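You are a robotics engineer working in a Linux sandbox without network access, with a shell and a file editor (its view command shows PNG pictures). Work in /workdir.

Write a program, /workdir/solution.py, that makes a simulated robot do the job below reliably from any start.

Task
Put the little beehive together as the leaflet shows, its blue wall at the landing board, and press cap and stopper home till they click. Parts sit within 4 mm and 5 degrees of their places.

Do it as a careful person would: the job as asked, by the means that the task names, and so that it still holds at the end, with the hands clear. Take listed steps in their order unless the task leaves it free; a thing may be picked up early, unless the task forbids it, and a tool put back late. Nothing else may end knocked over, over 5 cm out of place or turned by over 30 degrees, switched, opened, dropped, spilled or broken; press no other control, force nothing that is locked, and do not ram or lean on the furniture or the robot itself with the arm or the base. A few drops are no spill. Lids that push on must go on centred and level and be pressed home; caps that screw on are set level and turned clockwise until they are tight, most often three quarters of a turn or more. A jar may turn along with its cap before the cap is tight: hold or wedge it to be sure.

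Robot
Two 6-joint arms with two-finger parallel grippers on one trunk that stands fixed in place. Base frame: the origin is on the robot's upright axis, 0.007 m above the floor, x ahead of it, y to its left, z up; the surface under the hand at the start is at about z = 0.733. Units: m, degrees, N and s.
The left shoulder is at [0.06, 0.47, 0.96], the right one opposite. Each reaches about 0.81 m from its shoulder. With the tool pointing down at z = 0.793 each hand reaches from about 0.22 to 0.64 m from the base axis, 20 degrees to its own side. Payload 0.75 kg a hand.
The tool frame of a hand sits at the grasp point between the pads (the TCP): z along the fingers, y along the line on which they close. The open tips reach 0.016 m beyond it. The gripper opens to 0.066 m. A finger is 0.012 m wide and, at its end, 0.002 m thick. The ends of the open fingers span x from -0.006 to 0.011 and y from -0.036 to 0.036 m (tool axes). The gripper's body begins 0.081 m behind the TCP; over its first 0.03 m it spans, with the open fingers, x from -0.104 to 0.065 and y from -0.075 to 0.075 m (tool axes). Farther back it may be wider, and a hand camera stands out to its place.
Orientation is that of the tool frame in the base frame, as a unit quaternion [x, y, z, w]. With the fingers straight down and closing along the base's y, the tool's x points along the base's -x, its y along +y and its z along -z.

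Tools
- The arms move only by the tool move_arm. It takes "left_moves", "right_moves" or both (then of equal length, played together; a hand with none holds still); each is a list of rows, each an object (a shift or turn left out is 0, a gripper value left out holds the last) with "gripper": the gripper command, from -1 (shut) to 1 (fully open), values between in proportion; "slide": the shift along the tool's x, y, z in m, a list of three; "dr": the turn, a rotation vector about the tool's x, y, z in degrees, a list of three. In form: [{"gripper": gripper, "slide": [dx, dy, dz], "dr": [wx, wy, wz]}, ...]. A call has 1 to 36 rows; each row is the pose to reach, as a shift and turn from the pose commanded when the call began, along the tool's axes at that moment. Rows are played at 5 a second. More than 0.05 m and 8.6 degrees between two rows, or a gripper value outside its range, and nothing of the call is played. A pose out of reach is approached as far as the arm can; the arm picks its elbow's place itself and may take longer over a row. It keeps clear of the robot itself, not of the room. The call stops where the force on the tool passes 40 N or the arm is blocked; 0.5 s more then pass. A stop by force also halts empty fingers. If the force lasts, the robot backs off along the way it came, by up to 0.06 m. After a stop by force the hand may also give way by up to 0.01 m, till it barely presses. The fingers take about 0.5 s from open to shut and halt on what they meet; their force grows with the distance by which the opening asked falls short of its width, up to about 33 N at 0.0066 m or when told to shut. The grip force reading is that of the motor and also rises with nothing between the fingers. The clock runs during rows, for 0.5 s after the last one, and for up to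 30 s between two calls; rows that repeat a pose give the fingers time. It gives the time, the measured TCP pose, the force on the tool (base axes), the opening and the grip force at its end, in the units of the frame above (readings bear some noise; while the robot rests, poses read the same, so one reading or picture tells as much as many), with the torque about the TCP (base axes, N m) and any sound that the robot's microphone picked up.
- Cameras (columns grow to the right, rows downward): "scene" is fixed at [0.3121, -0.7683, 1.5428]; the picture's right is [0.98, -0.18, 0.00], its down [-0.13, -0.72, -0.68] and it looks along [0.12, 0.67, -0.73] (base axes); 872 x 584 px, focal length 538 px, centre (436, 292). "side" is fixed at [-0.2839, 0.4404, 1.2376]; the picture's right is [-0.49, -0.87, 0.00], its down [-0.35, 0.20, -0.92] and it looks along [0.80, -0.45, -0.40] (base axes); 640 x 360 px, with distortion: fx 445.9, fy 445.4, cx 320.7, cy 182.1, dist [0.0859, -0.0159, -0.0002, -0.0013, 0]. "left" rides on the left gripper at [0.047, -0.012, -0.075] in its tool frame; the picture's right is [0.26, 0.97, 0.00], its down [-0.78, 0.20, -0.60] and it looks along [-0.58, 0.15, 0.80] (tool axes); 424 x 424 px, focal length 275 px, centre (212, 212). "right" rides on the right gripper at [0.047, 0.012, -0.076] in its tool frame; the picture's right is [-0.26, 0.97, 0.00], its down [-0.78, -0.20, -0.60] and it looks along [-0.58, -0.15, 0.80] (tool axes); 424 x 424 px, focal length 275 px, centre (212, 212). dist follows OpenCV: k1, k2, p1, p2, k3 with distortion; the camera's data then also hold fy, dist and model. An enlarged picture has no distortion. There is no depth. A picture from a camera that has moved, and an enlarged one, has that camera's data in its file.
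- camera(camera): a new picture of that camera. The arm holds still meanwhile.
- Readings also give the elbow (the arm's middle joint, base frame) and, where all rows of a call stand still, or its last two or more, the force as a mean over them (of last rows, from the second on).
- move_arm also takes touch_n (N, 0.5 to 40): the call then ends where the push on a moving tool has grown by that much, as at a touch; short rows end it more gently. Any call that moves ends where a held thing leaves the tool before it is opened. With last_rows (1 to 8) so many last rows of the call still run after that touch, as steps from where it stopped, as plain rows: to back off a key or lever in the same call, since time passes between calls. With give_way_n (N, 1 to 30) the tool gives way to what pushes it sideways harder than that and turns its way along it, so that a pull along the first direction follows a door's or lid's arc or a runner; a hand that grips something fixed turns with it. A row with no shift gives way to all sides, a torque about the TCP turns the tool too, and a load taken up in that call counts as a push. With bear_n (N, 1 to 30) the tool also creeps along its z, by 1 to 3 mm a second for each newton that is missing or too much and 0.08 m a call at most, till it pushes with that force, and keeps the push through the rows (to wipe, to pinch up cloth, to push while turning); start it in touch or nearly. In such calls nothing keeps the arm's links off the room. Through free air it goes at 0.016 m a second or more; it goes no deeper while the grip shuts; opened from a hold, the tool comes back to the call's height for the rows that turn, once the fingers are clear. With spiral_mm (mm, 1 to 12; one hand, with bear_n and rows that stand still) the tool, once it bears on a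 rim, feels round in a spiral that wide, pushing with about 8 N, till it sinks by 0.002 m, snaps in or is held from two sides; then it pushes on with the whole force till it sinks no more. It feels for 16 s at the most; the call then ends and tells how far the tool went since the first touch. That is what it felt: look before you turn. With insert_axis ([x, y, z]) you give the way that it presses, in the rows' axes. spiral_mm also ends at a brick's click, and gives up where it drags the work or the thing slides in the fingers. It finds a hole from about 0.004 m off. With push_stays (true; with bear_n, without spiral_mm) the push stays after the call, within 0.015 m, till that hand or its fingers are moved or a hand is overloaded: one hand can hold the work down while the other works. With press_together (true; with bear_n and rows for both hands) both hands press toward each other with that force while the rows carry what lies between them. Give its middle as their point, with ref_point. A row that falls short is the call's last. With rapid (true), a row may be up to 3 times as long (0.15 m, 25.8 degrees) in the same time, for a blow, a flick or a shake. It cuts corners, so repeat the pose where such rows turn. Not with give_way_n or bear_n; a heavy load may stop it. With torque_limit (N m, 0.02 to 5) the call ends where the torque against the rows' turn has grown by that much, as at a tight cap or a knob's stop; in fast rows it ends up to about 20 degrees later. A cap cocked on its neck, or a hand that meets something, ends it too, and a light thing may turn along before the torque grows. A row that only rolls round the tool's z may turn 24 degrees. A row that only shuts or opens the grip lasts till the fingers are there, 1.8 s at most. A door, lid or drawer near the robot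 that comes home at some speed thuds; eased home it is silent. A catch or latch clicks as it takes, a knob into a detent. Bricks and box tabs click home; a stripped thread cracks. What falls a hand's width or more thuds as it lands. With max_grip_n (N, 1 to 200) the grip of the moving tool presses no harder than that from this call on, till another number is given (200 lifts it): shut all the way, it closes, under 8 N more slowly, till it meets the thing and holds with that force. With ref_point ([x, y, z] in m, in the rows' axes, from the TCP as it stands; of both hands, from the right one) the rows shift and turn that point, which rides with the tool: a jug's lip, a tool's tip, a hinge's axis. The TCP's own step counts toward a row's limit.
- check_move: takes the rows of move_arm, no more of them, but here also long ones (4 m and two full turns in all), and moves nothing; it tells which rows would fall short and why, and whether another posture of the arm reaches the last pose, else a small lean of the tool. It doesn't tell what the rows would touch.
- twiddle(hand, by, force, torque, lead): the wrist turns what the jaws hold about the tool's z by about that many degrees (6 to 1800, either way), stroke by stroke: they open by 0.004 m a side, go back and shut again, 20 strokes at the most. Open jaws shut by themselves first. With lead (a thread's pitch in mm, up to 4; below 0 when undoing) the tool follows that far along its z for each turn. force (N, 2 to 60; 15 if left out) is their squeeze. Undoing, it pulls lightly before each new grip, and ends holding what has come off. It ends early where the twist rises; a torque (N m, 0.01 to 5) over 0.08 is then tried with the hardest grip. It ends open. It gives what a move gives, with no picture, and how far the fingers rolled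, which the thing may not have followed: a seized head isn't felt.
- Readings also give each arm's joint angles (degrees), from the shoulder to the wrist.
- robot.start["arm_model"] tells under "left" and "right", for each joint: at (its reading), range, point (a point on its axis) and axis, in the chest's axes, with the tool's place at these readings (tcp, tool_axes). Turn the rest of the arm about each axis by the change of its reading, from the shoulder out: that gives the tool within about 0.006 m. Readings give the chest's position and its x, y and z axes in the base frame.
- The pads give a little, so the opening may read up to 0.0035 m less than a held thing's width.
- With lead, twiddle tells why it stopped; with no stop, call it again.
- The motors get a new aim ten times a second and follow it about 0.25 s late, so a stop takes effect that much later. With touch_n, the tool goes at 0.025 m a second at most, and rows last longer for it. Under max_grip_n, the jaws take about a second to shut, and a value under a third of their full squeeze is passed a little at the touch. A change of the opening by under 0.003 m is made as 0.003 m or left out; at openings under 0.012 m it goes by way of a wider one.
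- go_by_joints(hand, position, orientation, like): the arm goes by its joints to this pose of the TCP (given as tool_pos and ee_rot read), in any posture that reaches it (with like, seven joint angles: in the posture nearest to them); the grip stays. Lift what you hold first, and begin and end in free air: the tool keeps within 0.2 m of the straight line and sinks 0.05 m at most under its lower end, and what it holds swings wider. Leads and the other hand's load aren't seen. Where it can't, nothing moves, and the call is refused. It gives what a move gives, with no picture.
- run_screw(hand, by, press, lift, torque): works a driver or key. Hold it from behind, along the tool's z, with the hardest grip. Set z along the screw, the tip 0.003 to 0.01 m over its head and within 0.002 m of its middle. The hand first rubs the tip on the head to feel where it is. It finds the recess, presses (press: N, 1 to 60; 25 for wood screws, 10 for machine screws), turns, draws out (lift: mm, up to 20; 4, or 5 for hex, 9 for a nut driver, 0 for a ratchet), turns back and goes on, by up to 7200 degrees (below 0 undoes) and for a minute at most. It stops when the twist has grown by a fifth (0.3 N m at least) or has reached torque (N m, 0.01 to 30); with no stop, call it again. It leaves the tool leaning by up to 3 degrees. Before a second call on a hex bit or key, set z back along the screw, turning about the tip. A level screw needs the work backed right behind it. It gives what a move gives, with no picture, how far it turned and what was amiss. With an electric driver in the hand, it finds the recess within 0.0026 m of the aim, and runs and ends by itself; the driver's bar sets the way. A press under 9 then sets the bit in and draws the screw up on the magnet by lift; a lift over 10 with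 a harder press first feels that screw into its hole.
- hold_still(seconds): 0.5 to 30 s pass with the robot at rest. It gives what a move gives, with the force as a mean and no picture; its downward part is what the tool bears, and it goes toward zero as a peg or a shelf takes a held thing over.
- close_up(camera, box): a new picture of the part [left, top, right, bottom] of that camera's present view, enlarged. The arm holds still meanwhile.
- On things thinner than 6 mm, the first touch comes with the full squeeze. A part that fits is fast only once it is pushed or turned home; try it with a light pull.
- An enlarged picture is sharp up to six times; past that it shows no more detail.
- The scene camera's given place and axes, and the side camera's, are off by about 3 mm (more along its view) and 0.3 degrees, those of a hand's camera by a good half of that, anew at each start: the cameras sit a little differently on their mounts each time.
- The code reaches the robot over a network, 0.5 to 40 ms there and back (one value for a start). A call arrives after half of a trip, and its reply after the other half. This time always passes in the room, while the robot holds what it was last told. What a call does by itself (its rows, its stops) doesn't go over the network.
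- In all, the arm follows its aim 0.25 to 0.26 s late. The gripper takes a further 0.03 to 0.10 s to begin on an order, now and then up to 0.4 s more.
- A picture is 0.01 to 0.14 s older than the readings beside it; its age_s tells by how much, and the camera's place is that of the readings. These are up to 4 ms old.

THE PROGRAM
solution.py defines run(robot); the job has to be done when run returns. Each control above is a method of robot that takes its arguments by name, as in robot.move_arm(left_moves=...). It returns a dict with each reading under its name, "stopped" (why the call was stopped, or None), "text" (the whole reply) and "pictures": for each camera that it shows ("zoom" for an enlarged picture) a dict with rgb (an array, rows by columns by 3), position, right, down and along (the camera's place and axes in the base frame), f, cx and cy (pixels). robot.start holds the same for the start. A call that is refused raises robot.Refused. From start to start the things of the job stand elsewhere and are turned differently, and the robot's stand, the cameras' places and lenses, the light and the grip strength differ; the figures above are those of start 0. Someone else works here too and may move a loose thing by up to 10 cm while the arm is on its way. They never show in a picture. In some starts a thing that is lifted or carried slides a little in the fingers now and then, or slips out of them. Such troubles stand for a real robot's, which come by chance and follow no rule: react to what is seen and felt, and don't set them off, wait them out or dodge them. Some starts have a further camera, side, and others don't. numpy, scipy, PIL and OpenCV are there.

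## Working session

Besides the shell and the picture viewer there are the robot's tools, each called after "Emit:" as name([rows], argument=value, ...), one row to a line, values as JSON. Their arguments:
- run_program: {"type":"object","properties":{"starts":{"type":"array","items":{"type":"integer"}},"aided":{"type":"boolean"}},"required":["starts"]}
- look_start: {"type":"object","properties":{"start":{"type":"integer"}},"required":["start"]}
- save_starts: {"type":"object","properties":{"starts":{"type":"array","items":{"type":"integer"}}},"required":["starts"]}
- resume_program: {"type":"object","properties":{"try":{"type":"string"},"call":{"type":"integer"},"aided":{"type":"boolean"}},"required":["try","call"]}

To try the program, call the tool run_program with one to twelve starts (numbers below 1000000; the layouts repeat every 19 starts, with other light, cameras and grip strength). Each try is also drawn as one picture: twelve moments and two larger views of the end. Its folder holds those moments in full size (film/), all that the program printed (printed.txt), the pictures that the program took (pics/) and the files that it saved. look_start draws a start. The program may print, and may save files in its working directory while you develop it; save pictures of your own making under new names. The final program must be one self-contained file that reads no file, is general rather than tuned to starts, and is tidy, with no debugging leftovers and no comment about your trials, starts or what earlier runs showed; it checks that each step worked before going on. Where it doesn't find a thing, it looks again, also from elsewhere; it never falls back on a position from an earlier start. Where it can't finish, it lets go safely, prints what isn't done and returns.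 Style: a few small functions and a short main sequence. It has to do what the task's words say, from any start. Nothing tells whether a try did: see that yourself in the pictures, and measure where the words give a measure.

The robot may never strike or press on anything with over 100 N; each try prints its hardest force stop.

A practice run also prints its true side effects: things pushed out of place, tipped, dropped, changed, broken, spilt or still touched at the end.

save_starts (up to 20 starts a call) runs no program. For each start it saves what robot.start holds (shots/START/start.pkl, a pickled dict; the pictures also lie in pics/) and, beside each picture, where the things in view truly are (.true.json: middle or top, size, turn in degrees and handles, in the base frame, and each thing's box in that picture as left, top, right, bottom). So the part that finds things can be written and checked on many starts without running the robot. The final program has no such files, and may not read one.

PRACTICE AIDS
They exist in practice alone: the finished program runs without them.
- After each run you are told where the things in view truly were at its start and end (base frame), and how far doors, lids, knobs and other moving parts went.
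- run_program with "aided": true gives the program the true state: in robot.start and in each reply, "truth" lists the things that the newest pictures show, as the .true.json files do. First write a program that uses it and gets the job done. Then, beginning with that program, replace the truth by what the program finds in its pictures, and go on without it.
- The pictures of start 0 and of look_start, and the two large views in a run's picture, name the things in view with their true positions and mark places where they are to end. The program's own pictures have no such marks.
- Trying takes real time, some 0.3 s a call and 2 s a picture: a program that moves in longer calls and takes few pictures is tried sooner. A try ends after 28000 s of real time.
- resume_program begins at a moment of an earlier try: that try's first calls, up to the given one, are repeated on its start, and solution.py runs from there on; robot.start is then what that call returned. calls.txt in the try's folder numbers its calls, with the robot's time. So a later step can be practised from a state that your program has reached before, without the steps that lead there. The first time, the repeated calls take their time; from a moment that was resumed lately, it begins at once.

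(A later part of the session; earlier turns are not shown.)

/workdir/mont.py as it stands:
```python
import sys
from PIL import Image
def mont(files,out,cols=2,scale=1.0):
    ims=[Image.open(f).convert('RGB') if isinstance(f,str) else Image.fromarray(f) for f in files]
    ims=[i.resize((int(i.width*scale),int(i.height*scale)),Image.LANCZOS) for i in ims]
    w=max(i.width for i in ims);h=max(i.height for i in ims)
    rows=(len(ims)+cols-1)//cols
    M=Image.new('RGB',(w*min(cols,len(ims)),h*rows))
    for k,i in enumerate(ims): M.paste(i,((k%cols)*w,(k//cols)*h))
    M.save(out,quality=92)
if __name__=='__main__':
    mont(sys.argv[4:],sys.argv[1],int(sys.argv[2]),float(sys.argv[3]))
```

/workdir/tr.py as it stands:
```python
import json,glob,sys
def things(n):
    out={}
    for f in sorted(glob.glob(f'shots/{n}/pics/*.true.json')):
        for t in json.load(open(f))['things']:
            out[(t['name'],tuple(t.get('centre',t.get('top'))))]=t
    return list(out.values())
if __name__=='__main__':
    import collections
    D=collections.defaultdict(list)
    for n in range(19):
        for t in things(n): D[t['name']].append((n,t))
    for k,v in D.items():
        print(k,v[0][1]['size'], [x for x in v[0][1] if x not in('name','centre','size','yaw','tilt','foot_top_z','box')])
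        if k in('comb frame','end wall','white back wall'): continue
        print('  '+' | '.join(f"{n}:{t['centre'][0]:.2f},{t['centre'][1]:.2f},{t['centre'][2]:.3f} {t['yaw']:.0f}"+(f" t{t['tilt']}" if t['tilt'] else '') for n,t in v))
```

View /workdir/v/a.jpg

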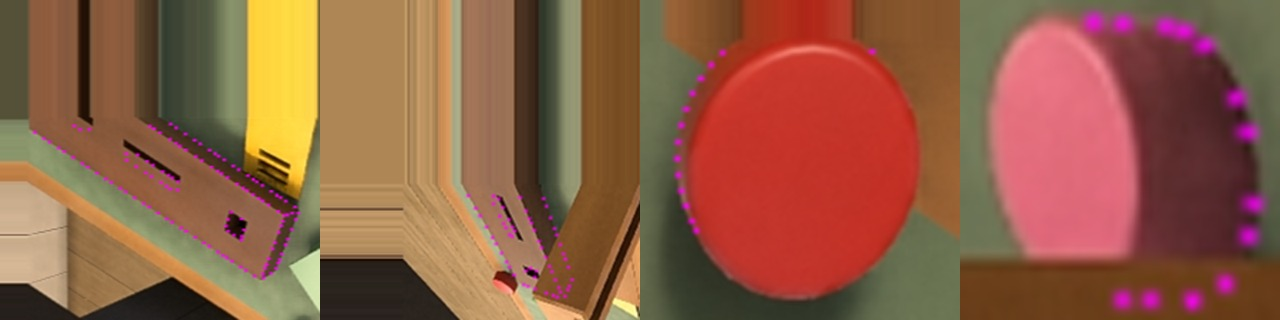

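```bash
cd /workdir && ls . src exp runs && cat build.py dev.py && cat src/a_geometry.py src/b_parts.py
```

```text
.:
build.py
calib.py
dev.py
exp
mont.py
pics
runs
shots
solution.py
src
start0
t1.py
t10.py
t11.py
t12.py
t13.py
t14.py
t2.py
t3.py
t4.py
t5.py
t6.py
t7.py
t8.py
t9.py
tr.py
v

exp:
collect.py
fric.py

runs:
002_start16
003_start1
003_start11
003_start8
004_start4
005_start3
005_start4
006_start4
007_start4

src:
a_geometry.py
b_parts.py
c_vision.py
d_kinematics.py
e_arm.py
import glob,sys
def source(extra=None,main=True):
    fs=[f for f in sorted(glob.glob('/workdir/src/*.py'))]
    return '\n\n'.join(open(f).read().rstrip('\n')+'\n' for f in fs+(extra or []))
if __name__=='__main__':
    open('/workdir/solution.py','w').write(source(sys.argv[1:]))
import glob,json,pickle,time,sys
for _f in sorted(glob.glob('/workdir/src/*.py')): exec(compile(open(_f).read(),_f,'exec'))
from PIL import Image
from mont import mont
from tr import things
np.set_printoptions(precision=2,suppress=True,linewidth=200)
def loadpic(f):
    f=f.replace('.png','');p=json.load(open(f+'.json'));p['rgb']=np.array(Image.open(f+'.png').convert('RGB'));return p
def overlay(view,bodies,others=(),k=1,spacing=3):
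    im=cv2.resize(view.rgb,None,fx=k,fy=k,interpolation=cv2.INTER_CUBIC)
    px=visible_edges(view,bodies,others,spacing)[1]
    for p in (px+0.5)*k-0.5: cv2.circle(im,(int(p[0]*16),int(p[1]*16)),8,(255,0,255),-1,cv2.LINE_AA,4)
    return im
def rectify(view,T,axes,level,ur,vr,s=8,grid=5,gain=1.0):
    """plane picture: axes like 'xy' (u right, v up), third coordinate = level (mm)"""
    i,j=['xyz'.index(a) for a in axes];k=3-i-j
    u=np.arange(ur[0],ur[1],1/s);v=np.arange(vr[1],vr[0],-1/s)
    P=np.zeros((len(v),len(u),3));P[...,i]=u[None];P[...,j]=v[:,None];P[...,k]=level
    px=view.project(apply(T,P*MM))[0].astype(np.float32)
    im=cv2.remap(view.rgb,px,None,cv2.INTER_CUBIC); im=np.clip(im*gain,0,255).astype(np.uint8)
    for a in range(int(np.ceil(ur[0]/grid))*grid,int(ur[1]),grid):
        x=int(round((a-ur[0])*s))
        for b in range(int(np.ceil(vr[0]/grid))*grid,int(vr[1]),grid):
            y=int(round((vr[1]-b)*s)); cv2.drawMarker(im,(x,y),(0,255,255),cv2.MARKER_CROSS,5 if a%(2*grid)==0 and b%(2*grid)==0 else 2)
            if b%(2*grid)==0: cv2.putText(im,str(b),(0,y+4),0,0.4,(255,255,255),1)
        if a%(2*grid)==0: cv2.putText(im,str(a),(x-9,10),0,0.4,(255,255,255),1)
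    return im
def truepose(t,shape):
    T=pose(t['centre'])@turn('z',t['yaw'])@pose(-shape.middle); return T
NAMES={'hive floor':'floor','blue front wall':'blue wall','white back wall':'white wall','end wall':'end wall','yellow entrance slide':'yellow slide','green vent slide':'green slide','comb frame':'frame','black feeder':'feeder','sugar slab':'slab','crown board':'crown board','queen cage':'cage','hive roof':'roof'}
SC=np.array([1e3]*3+[1/DEG]*3)
def truebodies(TT,slides=False):
    B=[]
    for t in TT:
        n=NAMES[t['name']]
        if 'slide' in n:
            if slides: B.append(Body(n,SHAPES[n],pose(t['centre'])@turn('z',t['yaw'])@turn('x',-90 if t['tilt']==90 else t['tilt'])@pose(-SHAPES[n].middle)))
            continue
        B.append(Body(n,SHAPES[n],truepose(t,SHAPES[n])))
        if n=='blue wall': B.append(Body('wall rack',SHAPES['wall rack'],B[-1].T@shift(z=-6)))
        if n=='slab': B.append(Body('frame rack',SHAPES['frame rack'],B[-1].T@shift(z=-6)))
    return B
"""Assembles the little beehive with two arms.

Every part is known as a few convex solids. Their edges are fitted to the pictures, which tells
where the parts and the hands truly are; grasps and ways are planned on the same solids.
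"""
import itertools

import cv2
import numpy as np
from scipy.spatial import ConvexHull
from scipy.spatial.transform import Rotation

MM = 0.001
DEG = np.pi / 180
UP = np.array([0.0, 0.0, 1.0])


class Trouble(Exception):
    """A step did not work out."""


# ---------------------------------------------------------------- poses

def pose(position=(0, 0, 0), rotation=None):
    T = np.eye(4)
    T[:3, 3] = position
    if rotation is not None:
        T[:3, :3] = rotation
    return T


def shift(x=0.0, y=0.0, z=0.0):
    """A translation given in millimetres."""
    return pose(np.array([x, y, z], float) * MM)


def turn(axis, degrees):
    i, j = {"x": (1, 2), "y": (2, 0), "z": (0, 1)}[axis]
    T = np.eye(4)
    T[i, i] = T[j, j] = np.cos(degrees * DEG)
    T[j, i] = np.sin(degrees * DEG)
    T[i, j] = -T[j, i]
    return T


def inv(T):
    return pose(-T[:3, :3].T @ T[:3, 3], T[:3, :3].T)


def apply(T, points):
    return np.asarray(points) @ T[:3, :3].T + T[:3, 3]


def rotvec(R):
    return Rotation.from_matrix(R).as_rotvec()


def motion(twist, pivot):
    """The rigid motion that turns about the pivot by twist[3:] and shifts by twist[:3]."""
    R = cv2.Rodrigues(np.asarray(twist[3:], float))[0]
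    return pose(pivot + twist[:3] - R @ pivot, R)


def offset(A, B):
    """Shift and rotation vector, in base axes, that lead from pose A to pose B."""
    return np.r_[B[:3, 3] - A[:3, 3], rotvec(B[:3, :3] @ A[:3, :3].T)]


def nudged(T, twist):
    return motion(np.asarray(twist, float), T[:3, 3]) @ T


def apart(A, B):
    """Distance in millimetres and angle in degrees between two poses."""
    d = offset(A, B)
    return np.linalg.norm(d[:3]) / MM, np.linalg.norm(d[3:]) / DEG


def line(A, B, mm, degrees):
    """Poses on the straight way from A to B, no farther apart than given."""
    n = int(max(np.divide(apart(A, B), (mm, degrees)))) + 1
    return [nudged(A, offset(A, B) * k / n) for k in range(1, n + 1)]


def unit(v):
    return v / (np.linalg.norm(v, axis=-1, keepdims=True) + 1e-12)


def heading(T):
    return np.arctan2(T[1, 0], T[0, 0]) / DEG


# ---------------------------------------------------------------- solids

class Solid:
    """A convex solid of one colour, from corners in millimetres."""

    def __init__(self, corners, paint):
        hull = ConvexHull(np.unique(np.round(np.array(corners, float), 4), axis=0) * MM)
        self.corners, self.paint = hull.points[hull.vertices], paint
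        self.planes = hull.equations[np.unique(hull.equations.round(5) + 0.0, axis=0, return_index=True)[1]]

    def edge_points(self, step=1.5 * MM):
        """Rows of point, tangent, the two face normals and the length of edge it stands for."""
        on = np.abs(self.corners @ self.planes[:, :3].T + self.planes[:, 3]) < 1e-6
        rows = []
        for i, j in zip(*np.nonzero(np.triu(on.astype(int) @ on.T, 1) == 2)):
            a, b = self.corners[i], self.corners[j]
            length = np.linalg.norm(b - a)
            n = max(1, int(length / step))
            rest = np.r_[unit(b - a), self.planes[on[i] & on[j], :3].ravel(), length / n]
            rows.append(np.c_[a + np.outer((np.arange(n) + 0.5) / n, b - a), np.tile(rest, (n, 1))])
        return np.vstack(rows)


def box(x, y, z, paint, bevel=0.0):
    """A box; a single number is a half width, and the bevel takes off its top edges."""
    x, y, z = [(-v, v) if np.isscalar(v) else sorted(v) for v in (x, y, z)]
    b = np.broadcast_to(bevel, 4)
    top = itertools.product((x[0] + b[0], x[1] - b[1]), (y[0] + b[2], y[1] - b[3]), z[1:])
    return Solid([*itertools.product(x, y, (z[0], z[1] - b.max())), *top], paint)


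def disc(radius, z, paint, x=0.0, bevel=0.0):
    rings = [(radius, z[0]), (radius, z[1] - bevel), (radius - bevel, z[1])]
    return Solid([(x + r * np.cos(a), r * np.sin(a), h) for r, h in rings
                  for a in np.arange(24) * 15 * DEG], paint)


class Shape:
    """A rigid set of solids."""

    def __init__(self, solids):
        self.solids = solids
        self.corners = np.vstack([s.corners for s in solids])
        self.low, self.high = self.corners.min(0), self.corners.max(0)
        self.middle, self.radius = (self.low + self.high) / 2, np.linalg.norm(self.high - self.low) / 2
        self.edges = np.vstack([s.edge_points() for s in solids])
        self.rank = np.arange(len(self.edges)) * 0.618034 % 1
        self.blocks = [((s.corners.max(0) + s.corners.min(0)) / 2, np.ptp(s.corners, axis=0) / 2) for s in solids]
        points = np.vstack([self.corners, self.edges[:, :3]])
        points = points[np.argsort(-np.linalg.norm((points - self.middle) / (self.high - self.low), axis=1))]
        points = points[np.unique(np.floor((points - self.middle) / (14 * MM)), axis=0, return_index=True)[1]]
        self.balls = np.c_[points, np.zeros(len(points))]


class Body:
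    """A shape at a pose in the base frame."""

    def __init__(self, name, shape, T):
        self.name, self.shape, self.T = name, shape, T

    @property
    def middle(self):
        return apply(self.T, self.shape.middle)
# ---------------------------------------------------------------- the parts (millimetres)

COLOURS = {  # log(red / green), log(blue / green) and their spreads
    "mat": (-0.11, -0.24, 0.08, 0.08), "oak": (0.34, -0.52, 0.09, 0.17), "pine": (0.23, -0.40, 0.08, 0.14),
    "blue": (-0.22, 0.06, 0.15, 0.11), "white": (0.07, -0.13, 0.07, 0.10), "brown": (0.30, -0.27, 0.12, 0.12),
    "yellow": (0.22, -1.25, 0.12, 0.40), "green": (-0.40, -0.38, 0.20, 0.16), "red": (0.95, -0.18, 0.40, 0.15),
    "pink": (0.58, 0.11, 0.20, 0.10), "zinc": (0.03, -0.03, 0.08, 0.12), "black": (0.02, -0.03, 0.10, 0.18),
    "robot": (0.02, -0.03, 0.10, 0.12),
}
PAINTS, HUES = list(COLOURS), np.float32(list(COLOURS.values()))
SIGNS = list(itertools.product((-1, 1), (-1, 1)))


def floor_shape():
    solids = [box(115, 77, (16, 30), "oak"), box(50, (-104, -77), (22, 30), "oak")]
    solids += [box((80 * s, 110 * s), 77, (0, 16), "oak") for s in (-1, 1)]
    post = (((92.9, 115), (54.9, 77)), ((87, 115), (68.2, 77)), ((106.2, 115), (49, 77)), ((87, 95.8), (49, 57.8)))
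    solids += [box(np.multiply(x, sx), np.multiply(y, sy), (30, 135), "oak", 1.5) for sx, sy in SIGNS for x, y in post]
    return Shape(solids)


def long_wall_shape(paint, rail_top):
    """The notched ledge is on the +y side, the rails for a slide on the -y side."""
    solids = [box(92.5, 5, (0, 105), paint), box(86, (5, 13), (78.3, 86.8), "pine")]
    solids += [box((max(x - 7.5, -86), min(x + 7.5, 86)), (5, 13), (86.8, 93.6), "pine", 2)
               for x in 35 * (np.arange(6) - 2.5)]
    for s in (-1, 1):
        solids += [box((22.4 * s, 28.4 * s), (-13, -5), (20, rail_top), "zinc"),
                   box((17 * s, 28.4 * s), (-13, -9), (20, rail_top), "zinc")]
    return Shape(solids)


def frame_shape():
    bars = [box(7.9, (40 * s, 46 * s), (0, 76.4), "pine") for s in (-1, 1)]
    return Shape([box(9.5, 56.5, (76.4, 85), "pine"), box(7.9, 46, (0, 6), "pine"), box(1.5, 40, (6, 76.4), "yellow"), *bars])


def feeder_shape():
    solids = [box(12, 46, (0, 3), "black")]
    for s in (-1, 1):
        solids += [box((9.5 * s, 12 * s), 46, (0, 85), "black"), box(12, (43 * s, 46 * s), (0, 85), "black"),
                   box(9.4, (46 * s, 56.5 * s), (76.4, 85), "black")]
    return Shape(solids)


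def slide_shape(paint):
    return Shape([box(22, (-3, 0), (0, 80), paint), box(7.5, (-17.6, -3), (64, 79.7), paint)])


SHAPES = {
    "floor": floor_shape(),
    "blue wall": long_wall_shape("blue", 48),
    "white wall": long_wall_shape("white", 55),
    "end wall": Shape([box(54.5, 5, (0, 105), "pine", 1.5)]),
    "yellow slide": slide_shape("yellow"),
    "green slide": slide_shape("green"),
    "feeder": feeder_shape(),
    "slab": Shape([box(7.6, 39, (0, 76), "white", 2)]),
    "frame": frame_shape(),
    "crown board": Shape([box(95, 48, (0, 4.7), "pine"), box(86, 57, (0, 4.7), "pine"),
                          box((13.2, 26.6), 25.7, (4.7, 22.7), "brown", 1),
                          disc(7, (4, 4.72), "mat", -17.5), disc(9.1, (4, 4.72), "mat", 70)]),
    "cage": Shape([disc(6.4, (0, 51.5), "yellow"), disc(13.1, (51.5, 62.3), "yellow"), disc(5.9, (62.3, 70), "yellow")]),
    "stopper": Shape([disc(8.8, (0, 5), "red"), disc(12.5, (5, 17.4), "red", bevel=1)]),
    "cap": Shape([disc(10.6, (0, 14), "pink", bevel=1)]),
    "roof": Shape([box(126, 88, (44.5, 47.5), "zinc"), box(123.3, 85.4, (0, 44.5), "blue"),
                   box(39.5, 7.6, (47.5, 67.3), "brown", 1)]),
    "wall rack": Shape([box(105.2, (-103.4, 65), (0, 20), "brown")]),
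    "frame rack": Shape([box((-244.3, 18), 58, (0, 20), "brown")]),
}
```

```bash
cd /workdir && cat src/c_vision.py src/d_kinematics.py
```

```text
# ---------------------------------------------------------------- pictures

def tones(rgb):
    """Brightness and two hue coordinates, on a logarithmic scale."""
    r, g, b = np.moveaxis(np.log(np.asarray(rgb, np.float32) + 10), -1, 0)
    return np.stack([(r + g + b) / 3, r - g, b - g], -1)


class View:
    """A picture with the pose of its camera."""

    def __init__(self, picture, camera="scene"):
        self.camera, self.rgb, self.f = camera, np.asarray(picture["rgb"]), picture["f"]
        axes = np.array([picture[k] for k in ("right", "down", "along")]).T
        self.T = pose(picture["position"], Rotation.from_matrix(axes).as_matrix())
        self.centre = np.array([picture["cx"], picture["cy"]]) - 0.5
        self.size = np.array(self.rgb.shape[1::-1])
        self.tones = tones(cv2.GaussianBlur(self.rgb.astype(np.float32), (0, 0), 0.8))

    def project(self, points):
        p = (points - self.T[:3, 3]) @ self.T[:3, :3]
        return self.centre + self.f * p[..., :2] / np.maximum(p[..., 2:], 1e-4), p[..., 2]

    def rays(self, pixels):
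        """Directions in the base frame, one metre long along the camera's axis."""
        p = (pixels - self.centre) / self.f
        return p @ self.T[:3, :2].T + self.T[:3, 2]

    def shows(self, pixels, border=0):
        return ((pixels >= border) & (pixels <= self.size - 1 - border)).all(-1)

    def sample(self, pixels, image=None):
        return cv2.remap(self.tones if image is None else image, pixels.astype(np.float32), None,
                         cv2.INTER_LINEAR, borderMode=cv2.BORDER_REPLICATE)


def trace(view, pixels, bodies):
    """What each pixel should show: depth, index of the body, paint and surface normal."""
    n = len(pixels)
    depth, owner, paint, normal = np.full(n, 9.0), np.full(n, -1), np.zeros(n, int), np.zeros((n, 3))
    rays = view.rays(pixels)
    lines = unit(rays)
    for index, body in enumerate(bodies):
        away = body.middle - view.T[:3, 3]
        near = np.nonzero(away @ away - (lines @ away) ** 2 < body.shape.radius ** 2)[0]
        if not len(near):
            continue
        eye, local = apply(inv(body.T), view.T[:3, 3]), (rays[near] @ body.T[:3, :3]).T
        for solid in body.shape.solids:
            slope = solid.planes[:, :3] @ local + 1e-12
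            t = -(solid.planes[:, :3] @ eye + solid.planes[:, 3])[:, None] / slope
            entries = np.where(slope < 0, t, -9.0)
            entry = entries.max(0)
            hit = (entry < np.where(slope > 0, t, 9.0).min(0)) & (entry > 0.01) & (entry < depth[near])
            if hit.any():
                at = near[hit]
                depth[at], owner[at], paint[at] = entry[hit], index, PAINTS.index(solid.paint)
                normal[at] = solid.planes[entries[:, hit].argmax(0), :3] @ body.T[:3, :3].T
    return depth, owner, paint, normal


def facing_edges(view, body, spacing):
    """Points and tangents on the body's creases and outlines, about so many pixels apart."""
    e = body.shape.edges
    sight = unit(apply(inv(body.T), view.T[:3, 3]) - e[:, :3])
    a, b = (sight * e[:, 6:9]).sum(1), (sight * e[:, 9:12]).sum(1)
    crease = (np.minimum(a, b) > 0.1) & ((e[:, 6:9] * e[:, 9:12]).sum(1) < 0.8)
    points = apply(body.T, e[:, :3])
    pixels, depth = view.project(points)
    length = e[:, 12] * view.f / np.maximum(depth, 0.02) * np.linalg.norm(np.cross(sight, e[:, 3:6]), axis=1)
    keep = (crease | (a * b < 0)) & (depth > 0.02) & view.shows(pixels, 4) & (body.shape.rank < length / spacing)
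    return points[keep], e[keep, 3:6] @ body.T[:3, :3].T


def visible_edges(view, bodies, others, spacing):
    """Edge points that nothing hides: point, pixel, normal, body index and the paint on both sides."""
    found = [facing_edges(view, body, spacing) for body in bodies]
    points, tangents = np.vstack([f[0] for f in found]), np.vstack([f[1] for f in found])
    index = np.repeat(np.arange(len(bodies)), [len(f[0]) for f in found])
    pixels, depth = view.project(points)
    across = unit(view.project(points + 1e-4 * tangents)[0] - pixels) @ np.array([[0, 1], [-1, 0]])
    beside = np.vstack([pixels + k * across for k in (-0.1, 0.1, -2.5, 2.5)])
    far, owner, paint, normal = [a.reshape(4, len(points), *a.shape[1:])
                                 for a in trace(view, beside, [*bodies, *others])]
    seen = (far[:2].max(0) > depth - 0.7 * MM) & (owner[:2] == index).any(0)
    differ = ((paint[2] != paint[3]) | ((normal[2] * normal[3]).sum(1) < 0.9)
              | (np.abs(far[0] - far[1]) > 8 * MM))
    keep = seen & differ & (paint != PAINTS.index("robot")).all(0) & (owner[2:] == index).any(0)
    return points[keep], pixels[keep], across[keep], index[keep], paint[2:, keep], (owner[2:] == index)[:, keep]


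def likeness(tone, paint):
    """How well colours agree with a paint, from 0 to 1."""
    hue, spread = HUES[paint, :2], HUES[paint, 2:]
    return np.exp(-0.5 * (((tone[..., 1:] - hue) / spread) ** 2).sum(-1))


def edge_peaks(view, pixels, across, paint, own, reach, count=5):
    """The likeliest edges along each normal, as offsets in pixels and weights."""
    steps = np.arange(-reach - 3, reach + 4)
    line = pixels[:, None] + steps[:, None] * across[:, None]
    along = across[:, None, ::-1] * [1, -1]
    profile = sum(view.sample(line + k * along) for k in (-3, -1.5, 0, 1.5, 3)) / 5
    slope = np.linalg.norm((profile[:, 2:] - profile[:, :-2]) * np.float32([1, 1.5, 1]), axis=2)
    before, here, after = slope[:, 1:-3], slope[:, 2:-2], slope[:, 3:-1]
    weight = here ** 2 / (here ** 2 + 0.05 ** 2) * (0.6 + 0.4 * here / (here + 0.2))
    weight *= (here >= before) & (here > after)
    for side, tone in enumerate((profile[:, :-6], profile[:, 6:])):
        least = np.where(own[side], 0.05, 0.4)[:, None]
        weight *= least + (1 - least) * np.sqrt(likeness(tone, paint[side][:, None]))
    place = steps[3:-3] + np.clip(0.5 * (after - before) / (np.abs(2 * here - before - after) + 1e-6), -0.5, 0.5)
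    best = np.argsort(-weight, axis=1)[:, :count]
    return np.take_along_axis(place, best, 1), np.take_along_axis(weight, best, 1)


# ---------------------------------------------------------------- fitting solids to pictures

class Play:
    """How far a group of bodies and views may together lie from where they are thought to be."""

    def __init__(self, members, mm, degrees, pivot=None, axes=None):
        self.members = members
        self.pivot = members[0].T[:3, 3].copy() if pivot is None else pivot
        spread = np.r_[np.broadcast_to(mm, 3) * MM, np.broadcast_to(degrees, 3) * DEG]
        self.basis = (np.kron(np.eye(2), np.eye(3) if axes is None else axes) * spread)[:, spread > 0]
        self.amount, self.doubt = np.zeros(self.basis.shape[1]), self.basis @ self.basis.T
        self.origins = [m.T for m in members]

    def set(self, amount):
        self.amount = amount
        M = motion(self.basis @ amount, self.pivot)
        for member, origin in zip(self.members, self.origins):
            member.T = M @ origin


def edge_evidence(view, bodies, plays, others, limit, spacing):
    """For each visible edge point: how the plays move it, the edges found near it and its blur."""
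    points, pixels, across, index, paint, own = visible_edges(view, bodies, others, spacing)
    scale = view.f / view.project(points)[1]
    lean = ((pixels - view.centre) * across).sum(1) / view.f
    gain = (across @ view.T[:3, :2].T - np.outer(lean, view.T[:3, 2])) * scale[:, None]
    columns = []
    for play in plays:
        sign = np.array([b in play.members for b in bodies], float)[index] - (view in play.members)
        columns.append(np.c_[gain, np.cross(points - play.pivot, gain)] @ play.basis * sign[:, None])
    J = np.hstack(columns)
    if not len(J):
        return J, np.zeros((0, 5)), np.zeros((0, 5)), scale, scale, index
    reach = int(np.clip(2.5 * np.percentile(np.linalg.norm(J, axis=1), 85), 4, limit))
    place, weight = edge_peaks(view, pixels, across, paint, own, reach)
    return J, place, weight, np.hypot(0.6, 0.25 * MM * scale), np.full(len(J), reach), index


def best_amounts(J, place, weight, blur, reach, current, draws):
    """Searches the plays' amounts that lay the edge points on found edges."""
    n, trust = J.shape[1], min(0.3, 60 / len(J))
    J, place, weight = J.astype(np.float32), place.astype(np.float32), weight.astype(np.float32)

    def pull(steps, width):
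        miss = ((steps.astype(np.float32) @ J.T)[:, None] - place.T) / width.astype(np.float32)
        return weight.T * np.exp(-0.5 * np.minimum(miss * miss, 40))

    def merit(steps, width):
        return trust * np.log(0.1 + pull(steps, width).max(1)).sum(1) - 0.5 * ((current + steps) ** 2).sum(1)

    steps = np.zeros((1, n))
    if draws:
        size = min(1.0, np.median(reach / (np.linalg.norm(J, axis=1) + 1e-6)) / 2)
        trials = np.random.default_rng(0).normal(size=(draws, n)) * size
        steps = np.vstack([steps, trials[np.argsort(-merit(trials, np.maximum(blur, reach / 7)))[:draws // 16]]])
    for part in (5, 7, 10, 14, 20, 30, 60, 60):
        width = np.maximum(blur, reach / part)
        share = pull(steps, width)
        share /= (share.sum(1, keepdims=True) + 0.1) * np.float32(width ** 2 / trust)
        stiffness = (J.T * share.sum(1)[:, None]) @ J + np.eye(n)
        steps = np.linalg.solve(stiffness, ((share * place.T).sum(1) @ J - current)[..., None])[..., 0]
    k = np.argmax(merit(steps, 1.5 * blur))
    return current + steps[k], np.linalg.inv(stiffness[k]), pull(steps[k:k + 1], 1.5 * blur)[0].max(0)


def fit(views, bodies, plays, others=(), limits=(36, 12, 5), spacing=7):
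    """Moves the plays till the bodies' edges lie on those in the views.

    Gives, for each body, the share of its edge points that the pictures bear out, and their number.
    """
    support = {body: (0.0, 0) for body in bodies}
    for limit in limits:
        found = [edge_evidence(view, bodies, plays, others, limit, spacing) for view in views]
        *evidence, index = [np.concatenate(column) for column in zip(*found)]
        if len(index) < 8:
            break
        current = np.concatenate([play.amount for play in plays])
        amounts, doubt, borne = best_amounts(*evidence, current, 6 * limit if limit > 8 else 0)
        for play in plays:
            n = len(play.amount)
            play.set(amounts[:n])
            play.doubt = play.basis @ doubt[:n, :n] @ play.basis.T
            amounts, doubt = amounts[n:], doubt[n:, n:]
        support = {b: (borne[index == k].sum() / max((index == k).sum(), 1), (index == k).sum())
                   for k, b in enumerate(bodies)}
    return support
# ---------------------------------------------------------------- kinematics

UPPER_ARM, FOREARM, HAND_LENGTH, CRANK = 0.3059, 0.3, 0.1998, 11.31 * DEG
LIMITS = np.array([[-175, -104, 11.31, -175, -105, -175], [175, 70, 178, 175, 126, 175]]) * DEG


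def about(axis, angles):
    """A stack of rotations about one axis."""
    i, j = {"y": (2, 0), "z": (0, 1)}[axis]
    R = np.broadcast_to(np.eye(3), np.shape(angles) + (3, 3)).copy()
    R[..., i, i] = R[..., j, j] = np.cos(angles)
    R[..., j, i] = np.sin(angles)
    R[..., i, j] = -R[..., j, i]
    return R


def forward(shoulder, q):
    """Tool poses, elbows and wrists for a stack of joint angles."""
    q = np.moveaxis(np.asarray(q), -1, 0)
    waist = about("z", q[0])
    elbow = shoulder + UPPER_ARM * (waist @ about("y", q[1] + CRANK))[..., 2]
    forearm = waist @ about("y", q[1] + q[2])
    wrist = elbow + FOREARM * forearm[..., 2]
    T = np.broadcast_to(np.eye(4), q.shape[1:] + (4, 4)).copy()
    T[..., :3, :3] = forearm @ about("z", q[3]) @ about("y", q[4]) @ about("z", q[5])
    T[..., :3, 3] = wrist + HAND_LENGTH * T[..., :3, 2]
    return T, elbow, wrist


def backward(shoulder, T):
    """Joint angles, elbow up, for a stack of tool poses; an elbow at its limit means out of reach."""
    w = T[..., :3, 3] - HAND_LENGTH * T[..., :3, 2] - shoulder
    span = (w * w).sum(-1)
    bend = np.arccos(np.clip((span - UPPER_ARM ** 2 - FOREARM ** 2) / (2 * UPPER_ARM * FOREARM), -1, 1))
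    q0 = np.arctan2(w[..., 1], w[..., 0])
    q1 = (np.arctan2(np.hypot(w[..., 0], w[..., 1]), w[..., 2]) - CRANK
          - np.arctan2(FOREARM * np.sin(bend), UPPER_ARM + FOREARM * np.cos(bend)))
    R = np.swapaxes(about("z", q0) @ about("y", q1 + bend + CRANK), -1, -2) @ T[..., :3, :3]
    return np.stack([q0, q1, bend + CRANK, np.arctan2(R[..., 1, 2], R[..., 0, 2]),
                     np.arccos(np.clip(R[..., 2, 2], -1, 1)), np.arctan2(R[..., 2, 1], -R[..., 2, 0])], -1)


def jacobian(shoulder, q):
    T = forward(shoulder, np.vstack([q, q + 1e-5 * np.eye(6)]))[0]
    return np.array([offset(T[0], moved) for moved in T[1:]]).T / 1e-5


def strain(q):
    """How awkward postures are; infinite for those that the arm cannot or should not take."""
    d = q / DEG
    allowed = (((q > LIMITS[0] + 3 * DEG) & (q < LIMITS[1] - 3 * DEG)).all(-1) & (d[..., 2] > 20)
               & (d[..., 2] < 150) & (d[..., 4] > 15) & (np.abs(d[..., 3]) < 135) & (np.abs(d[..., 0]) < 110))
    cost = ((np.maximum(55 - d[..., 2], 0) / 20) ** 2 + (np.maximum(35 - d[..., 4], 0) / 15) ** 2
            + (np.maximum(d[..., 1] - 60, 0) / 6) ** 2 + (np.maximum(d[..., 4] - 112, 0) / 8) ** 2
            + (np.maximum(np.abs(d[..., 5]) - 155, 0) / 12) ** 2 + (d[..., 3] / 200) ** 2 + (d[..., 5] / 400) ** 2)
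    return np.where(allowed, cost, np.inf)


# ---------------------------------------------------------------- the robot's own shape (millimetres)

def finger_tip(sign, half_gap, paint):
    sections = ((16.5, (-1.9, 8.0), (0, 1.3)), (-27.5, (-17.6, 16.8), (4.3, 21.1)))
    return Solid([(x, sign * (half_gap + y), z) for z, xs, ys in sections for x in xs for y in ys], paint)


def finger_root(sign, half_gap):
    sections = ((-27, (-18, 17), (4, 21.5)), (-45, (-24, 28), (5, 25)), (-72, (-20, 22), (5, 25)))
    return Solid([(x, sign * (half_gap + y), z) for z, xs, ys in sections for x in xs for y in ys], "robot")


OPEN_FINGERS = Shape([part for s in (-1, 1) for part in (finger_tip(s, 33, "black"), finger_root(s, 33))])
FINGERS = {s: Shape([finger_tip(s, 0, "robot"), finger_root(s, 0)]) for s in (-1, 1)}
PALM = Shape([box(18, 76, (-100, -73), "robot"), box((-38, 22), 40, (-225, -100), "robot"),
              box((18, 65), 22, (-95, -70), "robot"), box((-114, -38), 25, (-135, -90), "robot")])
LINK = Shape([box(30, 30, (-30, 330), "robot")])
PINCH = np.array([3.0, 0.0, 15.0])
FINGER_BALLS = np.array([(x, y, z, r) for z, r, y, xs in (
    (15, 1.5, 0.9, (-0.5, 6.5)), (10, 2, 2.4, (-2, 7)), (4, 3, 4.1, (-3.5, 2, 7.5)), (-3, 4, 6, (-5, 1.5, 8)),
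    (-11, 6, 8.2, (-6, 1, 8)), (-21, 8, 11, (-8, 8)), (-33, 11, 13.5, (-10, 10)), (-47, 13, 15, (-14, 0, 16)),
    (-64, 14, 15, (-9, 9))) for x in xs])
PALM_BALLS = np.array([(0, y, -87, 24) for y in range(-63, 64, 21)] + [
    (32, 0, -86, 22), (52, -11, -82, 18), (52, 11, -82, 18), (-10, 0, -120, 42), (-8, 0, -160, 48), (0, 0, -200, 52),
    (-55, 0, -118, 24), (-82, -8, -114, 27), (-82, 8, -114, 27), (-97, -8, -108, 26), (-97, 8, -108, 26)])


def hand_balls(gap):
    """Balls (x, y, z, radius) that cover the hand, in the tool frame."""
    finger = FINGER_BALLS + [0, gap / 2, 0, 0]
    return np.vstack([finger, finger * [1, -1, 1, 1], PALM_BALLS]) * MM


def placed(T, balls):
    """Balls carried to each of a stack of poses."""
    centres = balls[..., :3] @ np.swapaxes(T[..., :3, :3], -1, -2) + T[..., None, :3, 3]
    return np.concatenate([centres, np.broadcast_to(balls[..., 3:], centres.shape[:-1] + (1,))], -1)


def arm_balls(shoulder, q, hand):
    """Balls that cover the whole arm, for a stack of postures."""
    T, elbow, wrist = forward(shoulder, q)
    share = np.linspace(0, 0.85, 6)[:, None]
    links = np.concatenate([elbow[:, None] + share * (end - elbow)[:, None] for end in (wrist, shoulder)], 1)
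    return np.concatenate([placed(T, hand), np.concatenate([links, np.full_like(links[..., :1], 0.045)], -1)], 1)


def room(balls, bodies, enough=0.05):
    """For each set of balls, the least distance to the bodies."""
    flat = balls.reshape(-1, 4)
    least = np.full(len(flat), enough)
    for body in bodies:
        shape = body.shape
        local = (flat[:, :3] - body.T[:3, 3]) @ body.T[:3, :3]
        near = np.nonzero((np.abs(local - shape.middle) - (shape.high - shape.middle)).max(1) < flat[:, 3] + enough)[0]
        local, radius, best = local[near], flat[near, 3], least[near]
        for middle, half in shape.blocks if len(near) else ():
            d = np.abs(local - middle) - half
            best = np.minimum(best, np.linalg.norm(np.maximum(d, 0), axis=1) + np.minimum(d.max(1), 0) - radius)
        least[near] = best
    return least.reshape(balls.shape[:-1]).min(-1)


def room_between(a, b):
    """The least distance between sets of balls."""
    p, q = a[..., :3], b[..., :3]
    square = (p * p).sum(-1)[..., :, None] + (q * q).sum(-1)[..., None, :] - 2 * p @ np.swapaxes(q, -1, -2)
    return (np.sqrt(np.abs(square)) - a[..., :, None, 3] - b[..., None, :, 3]).min((-1, -2))
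```

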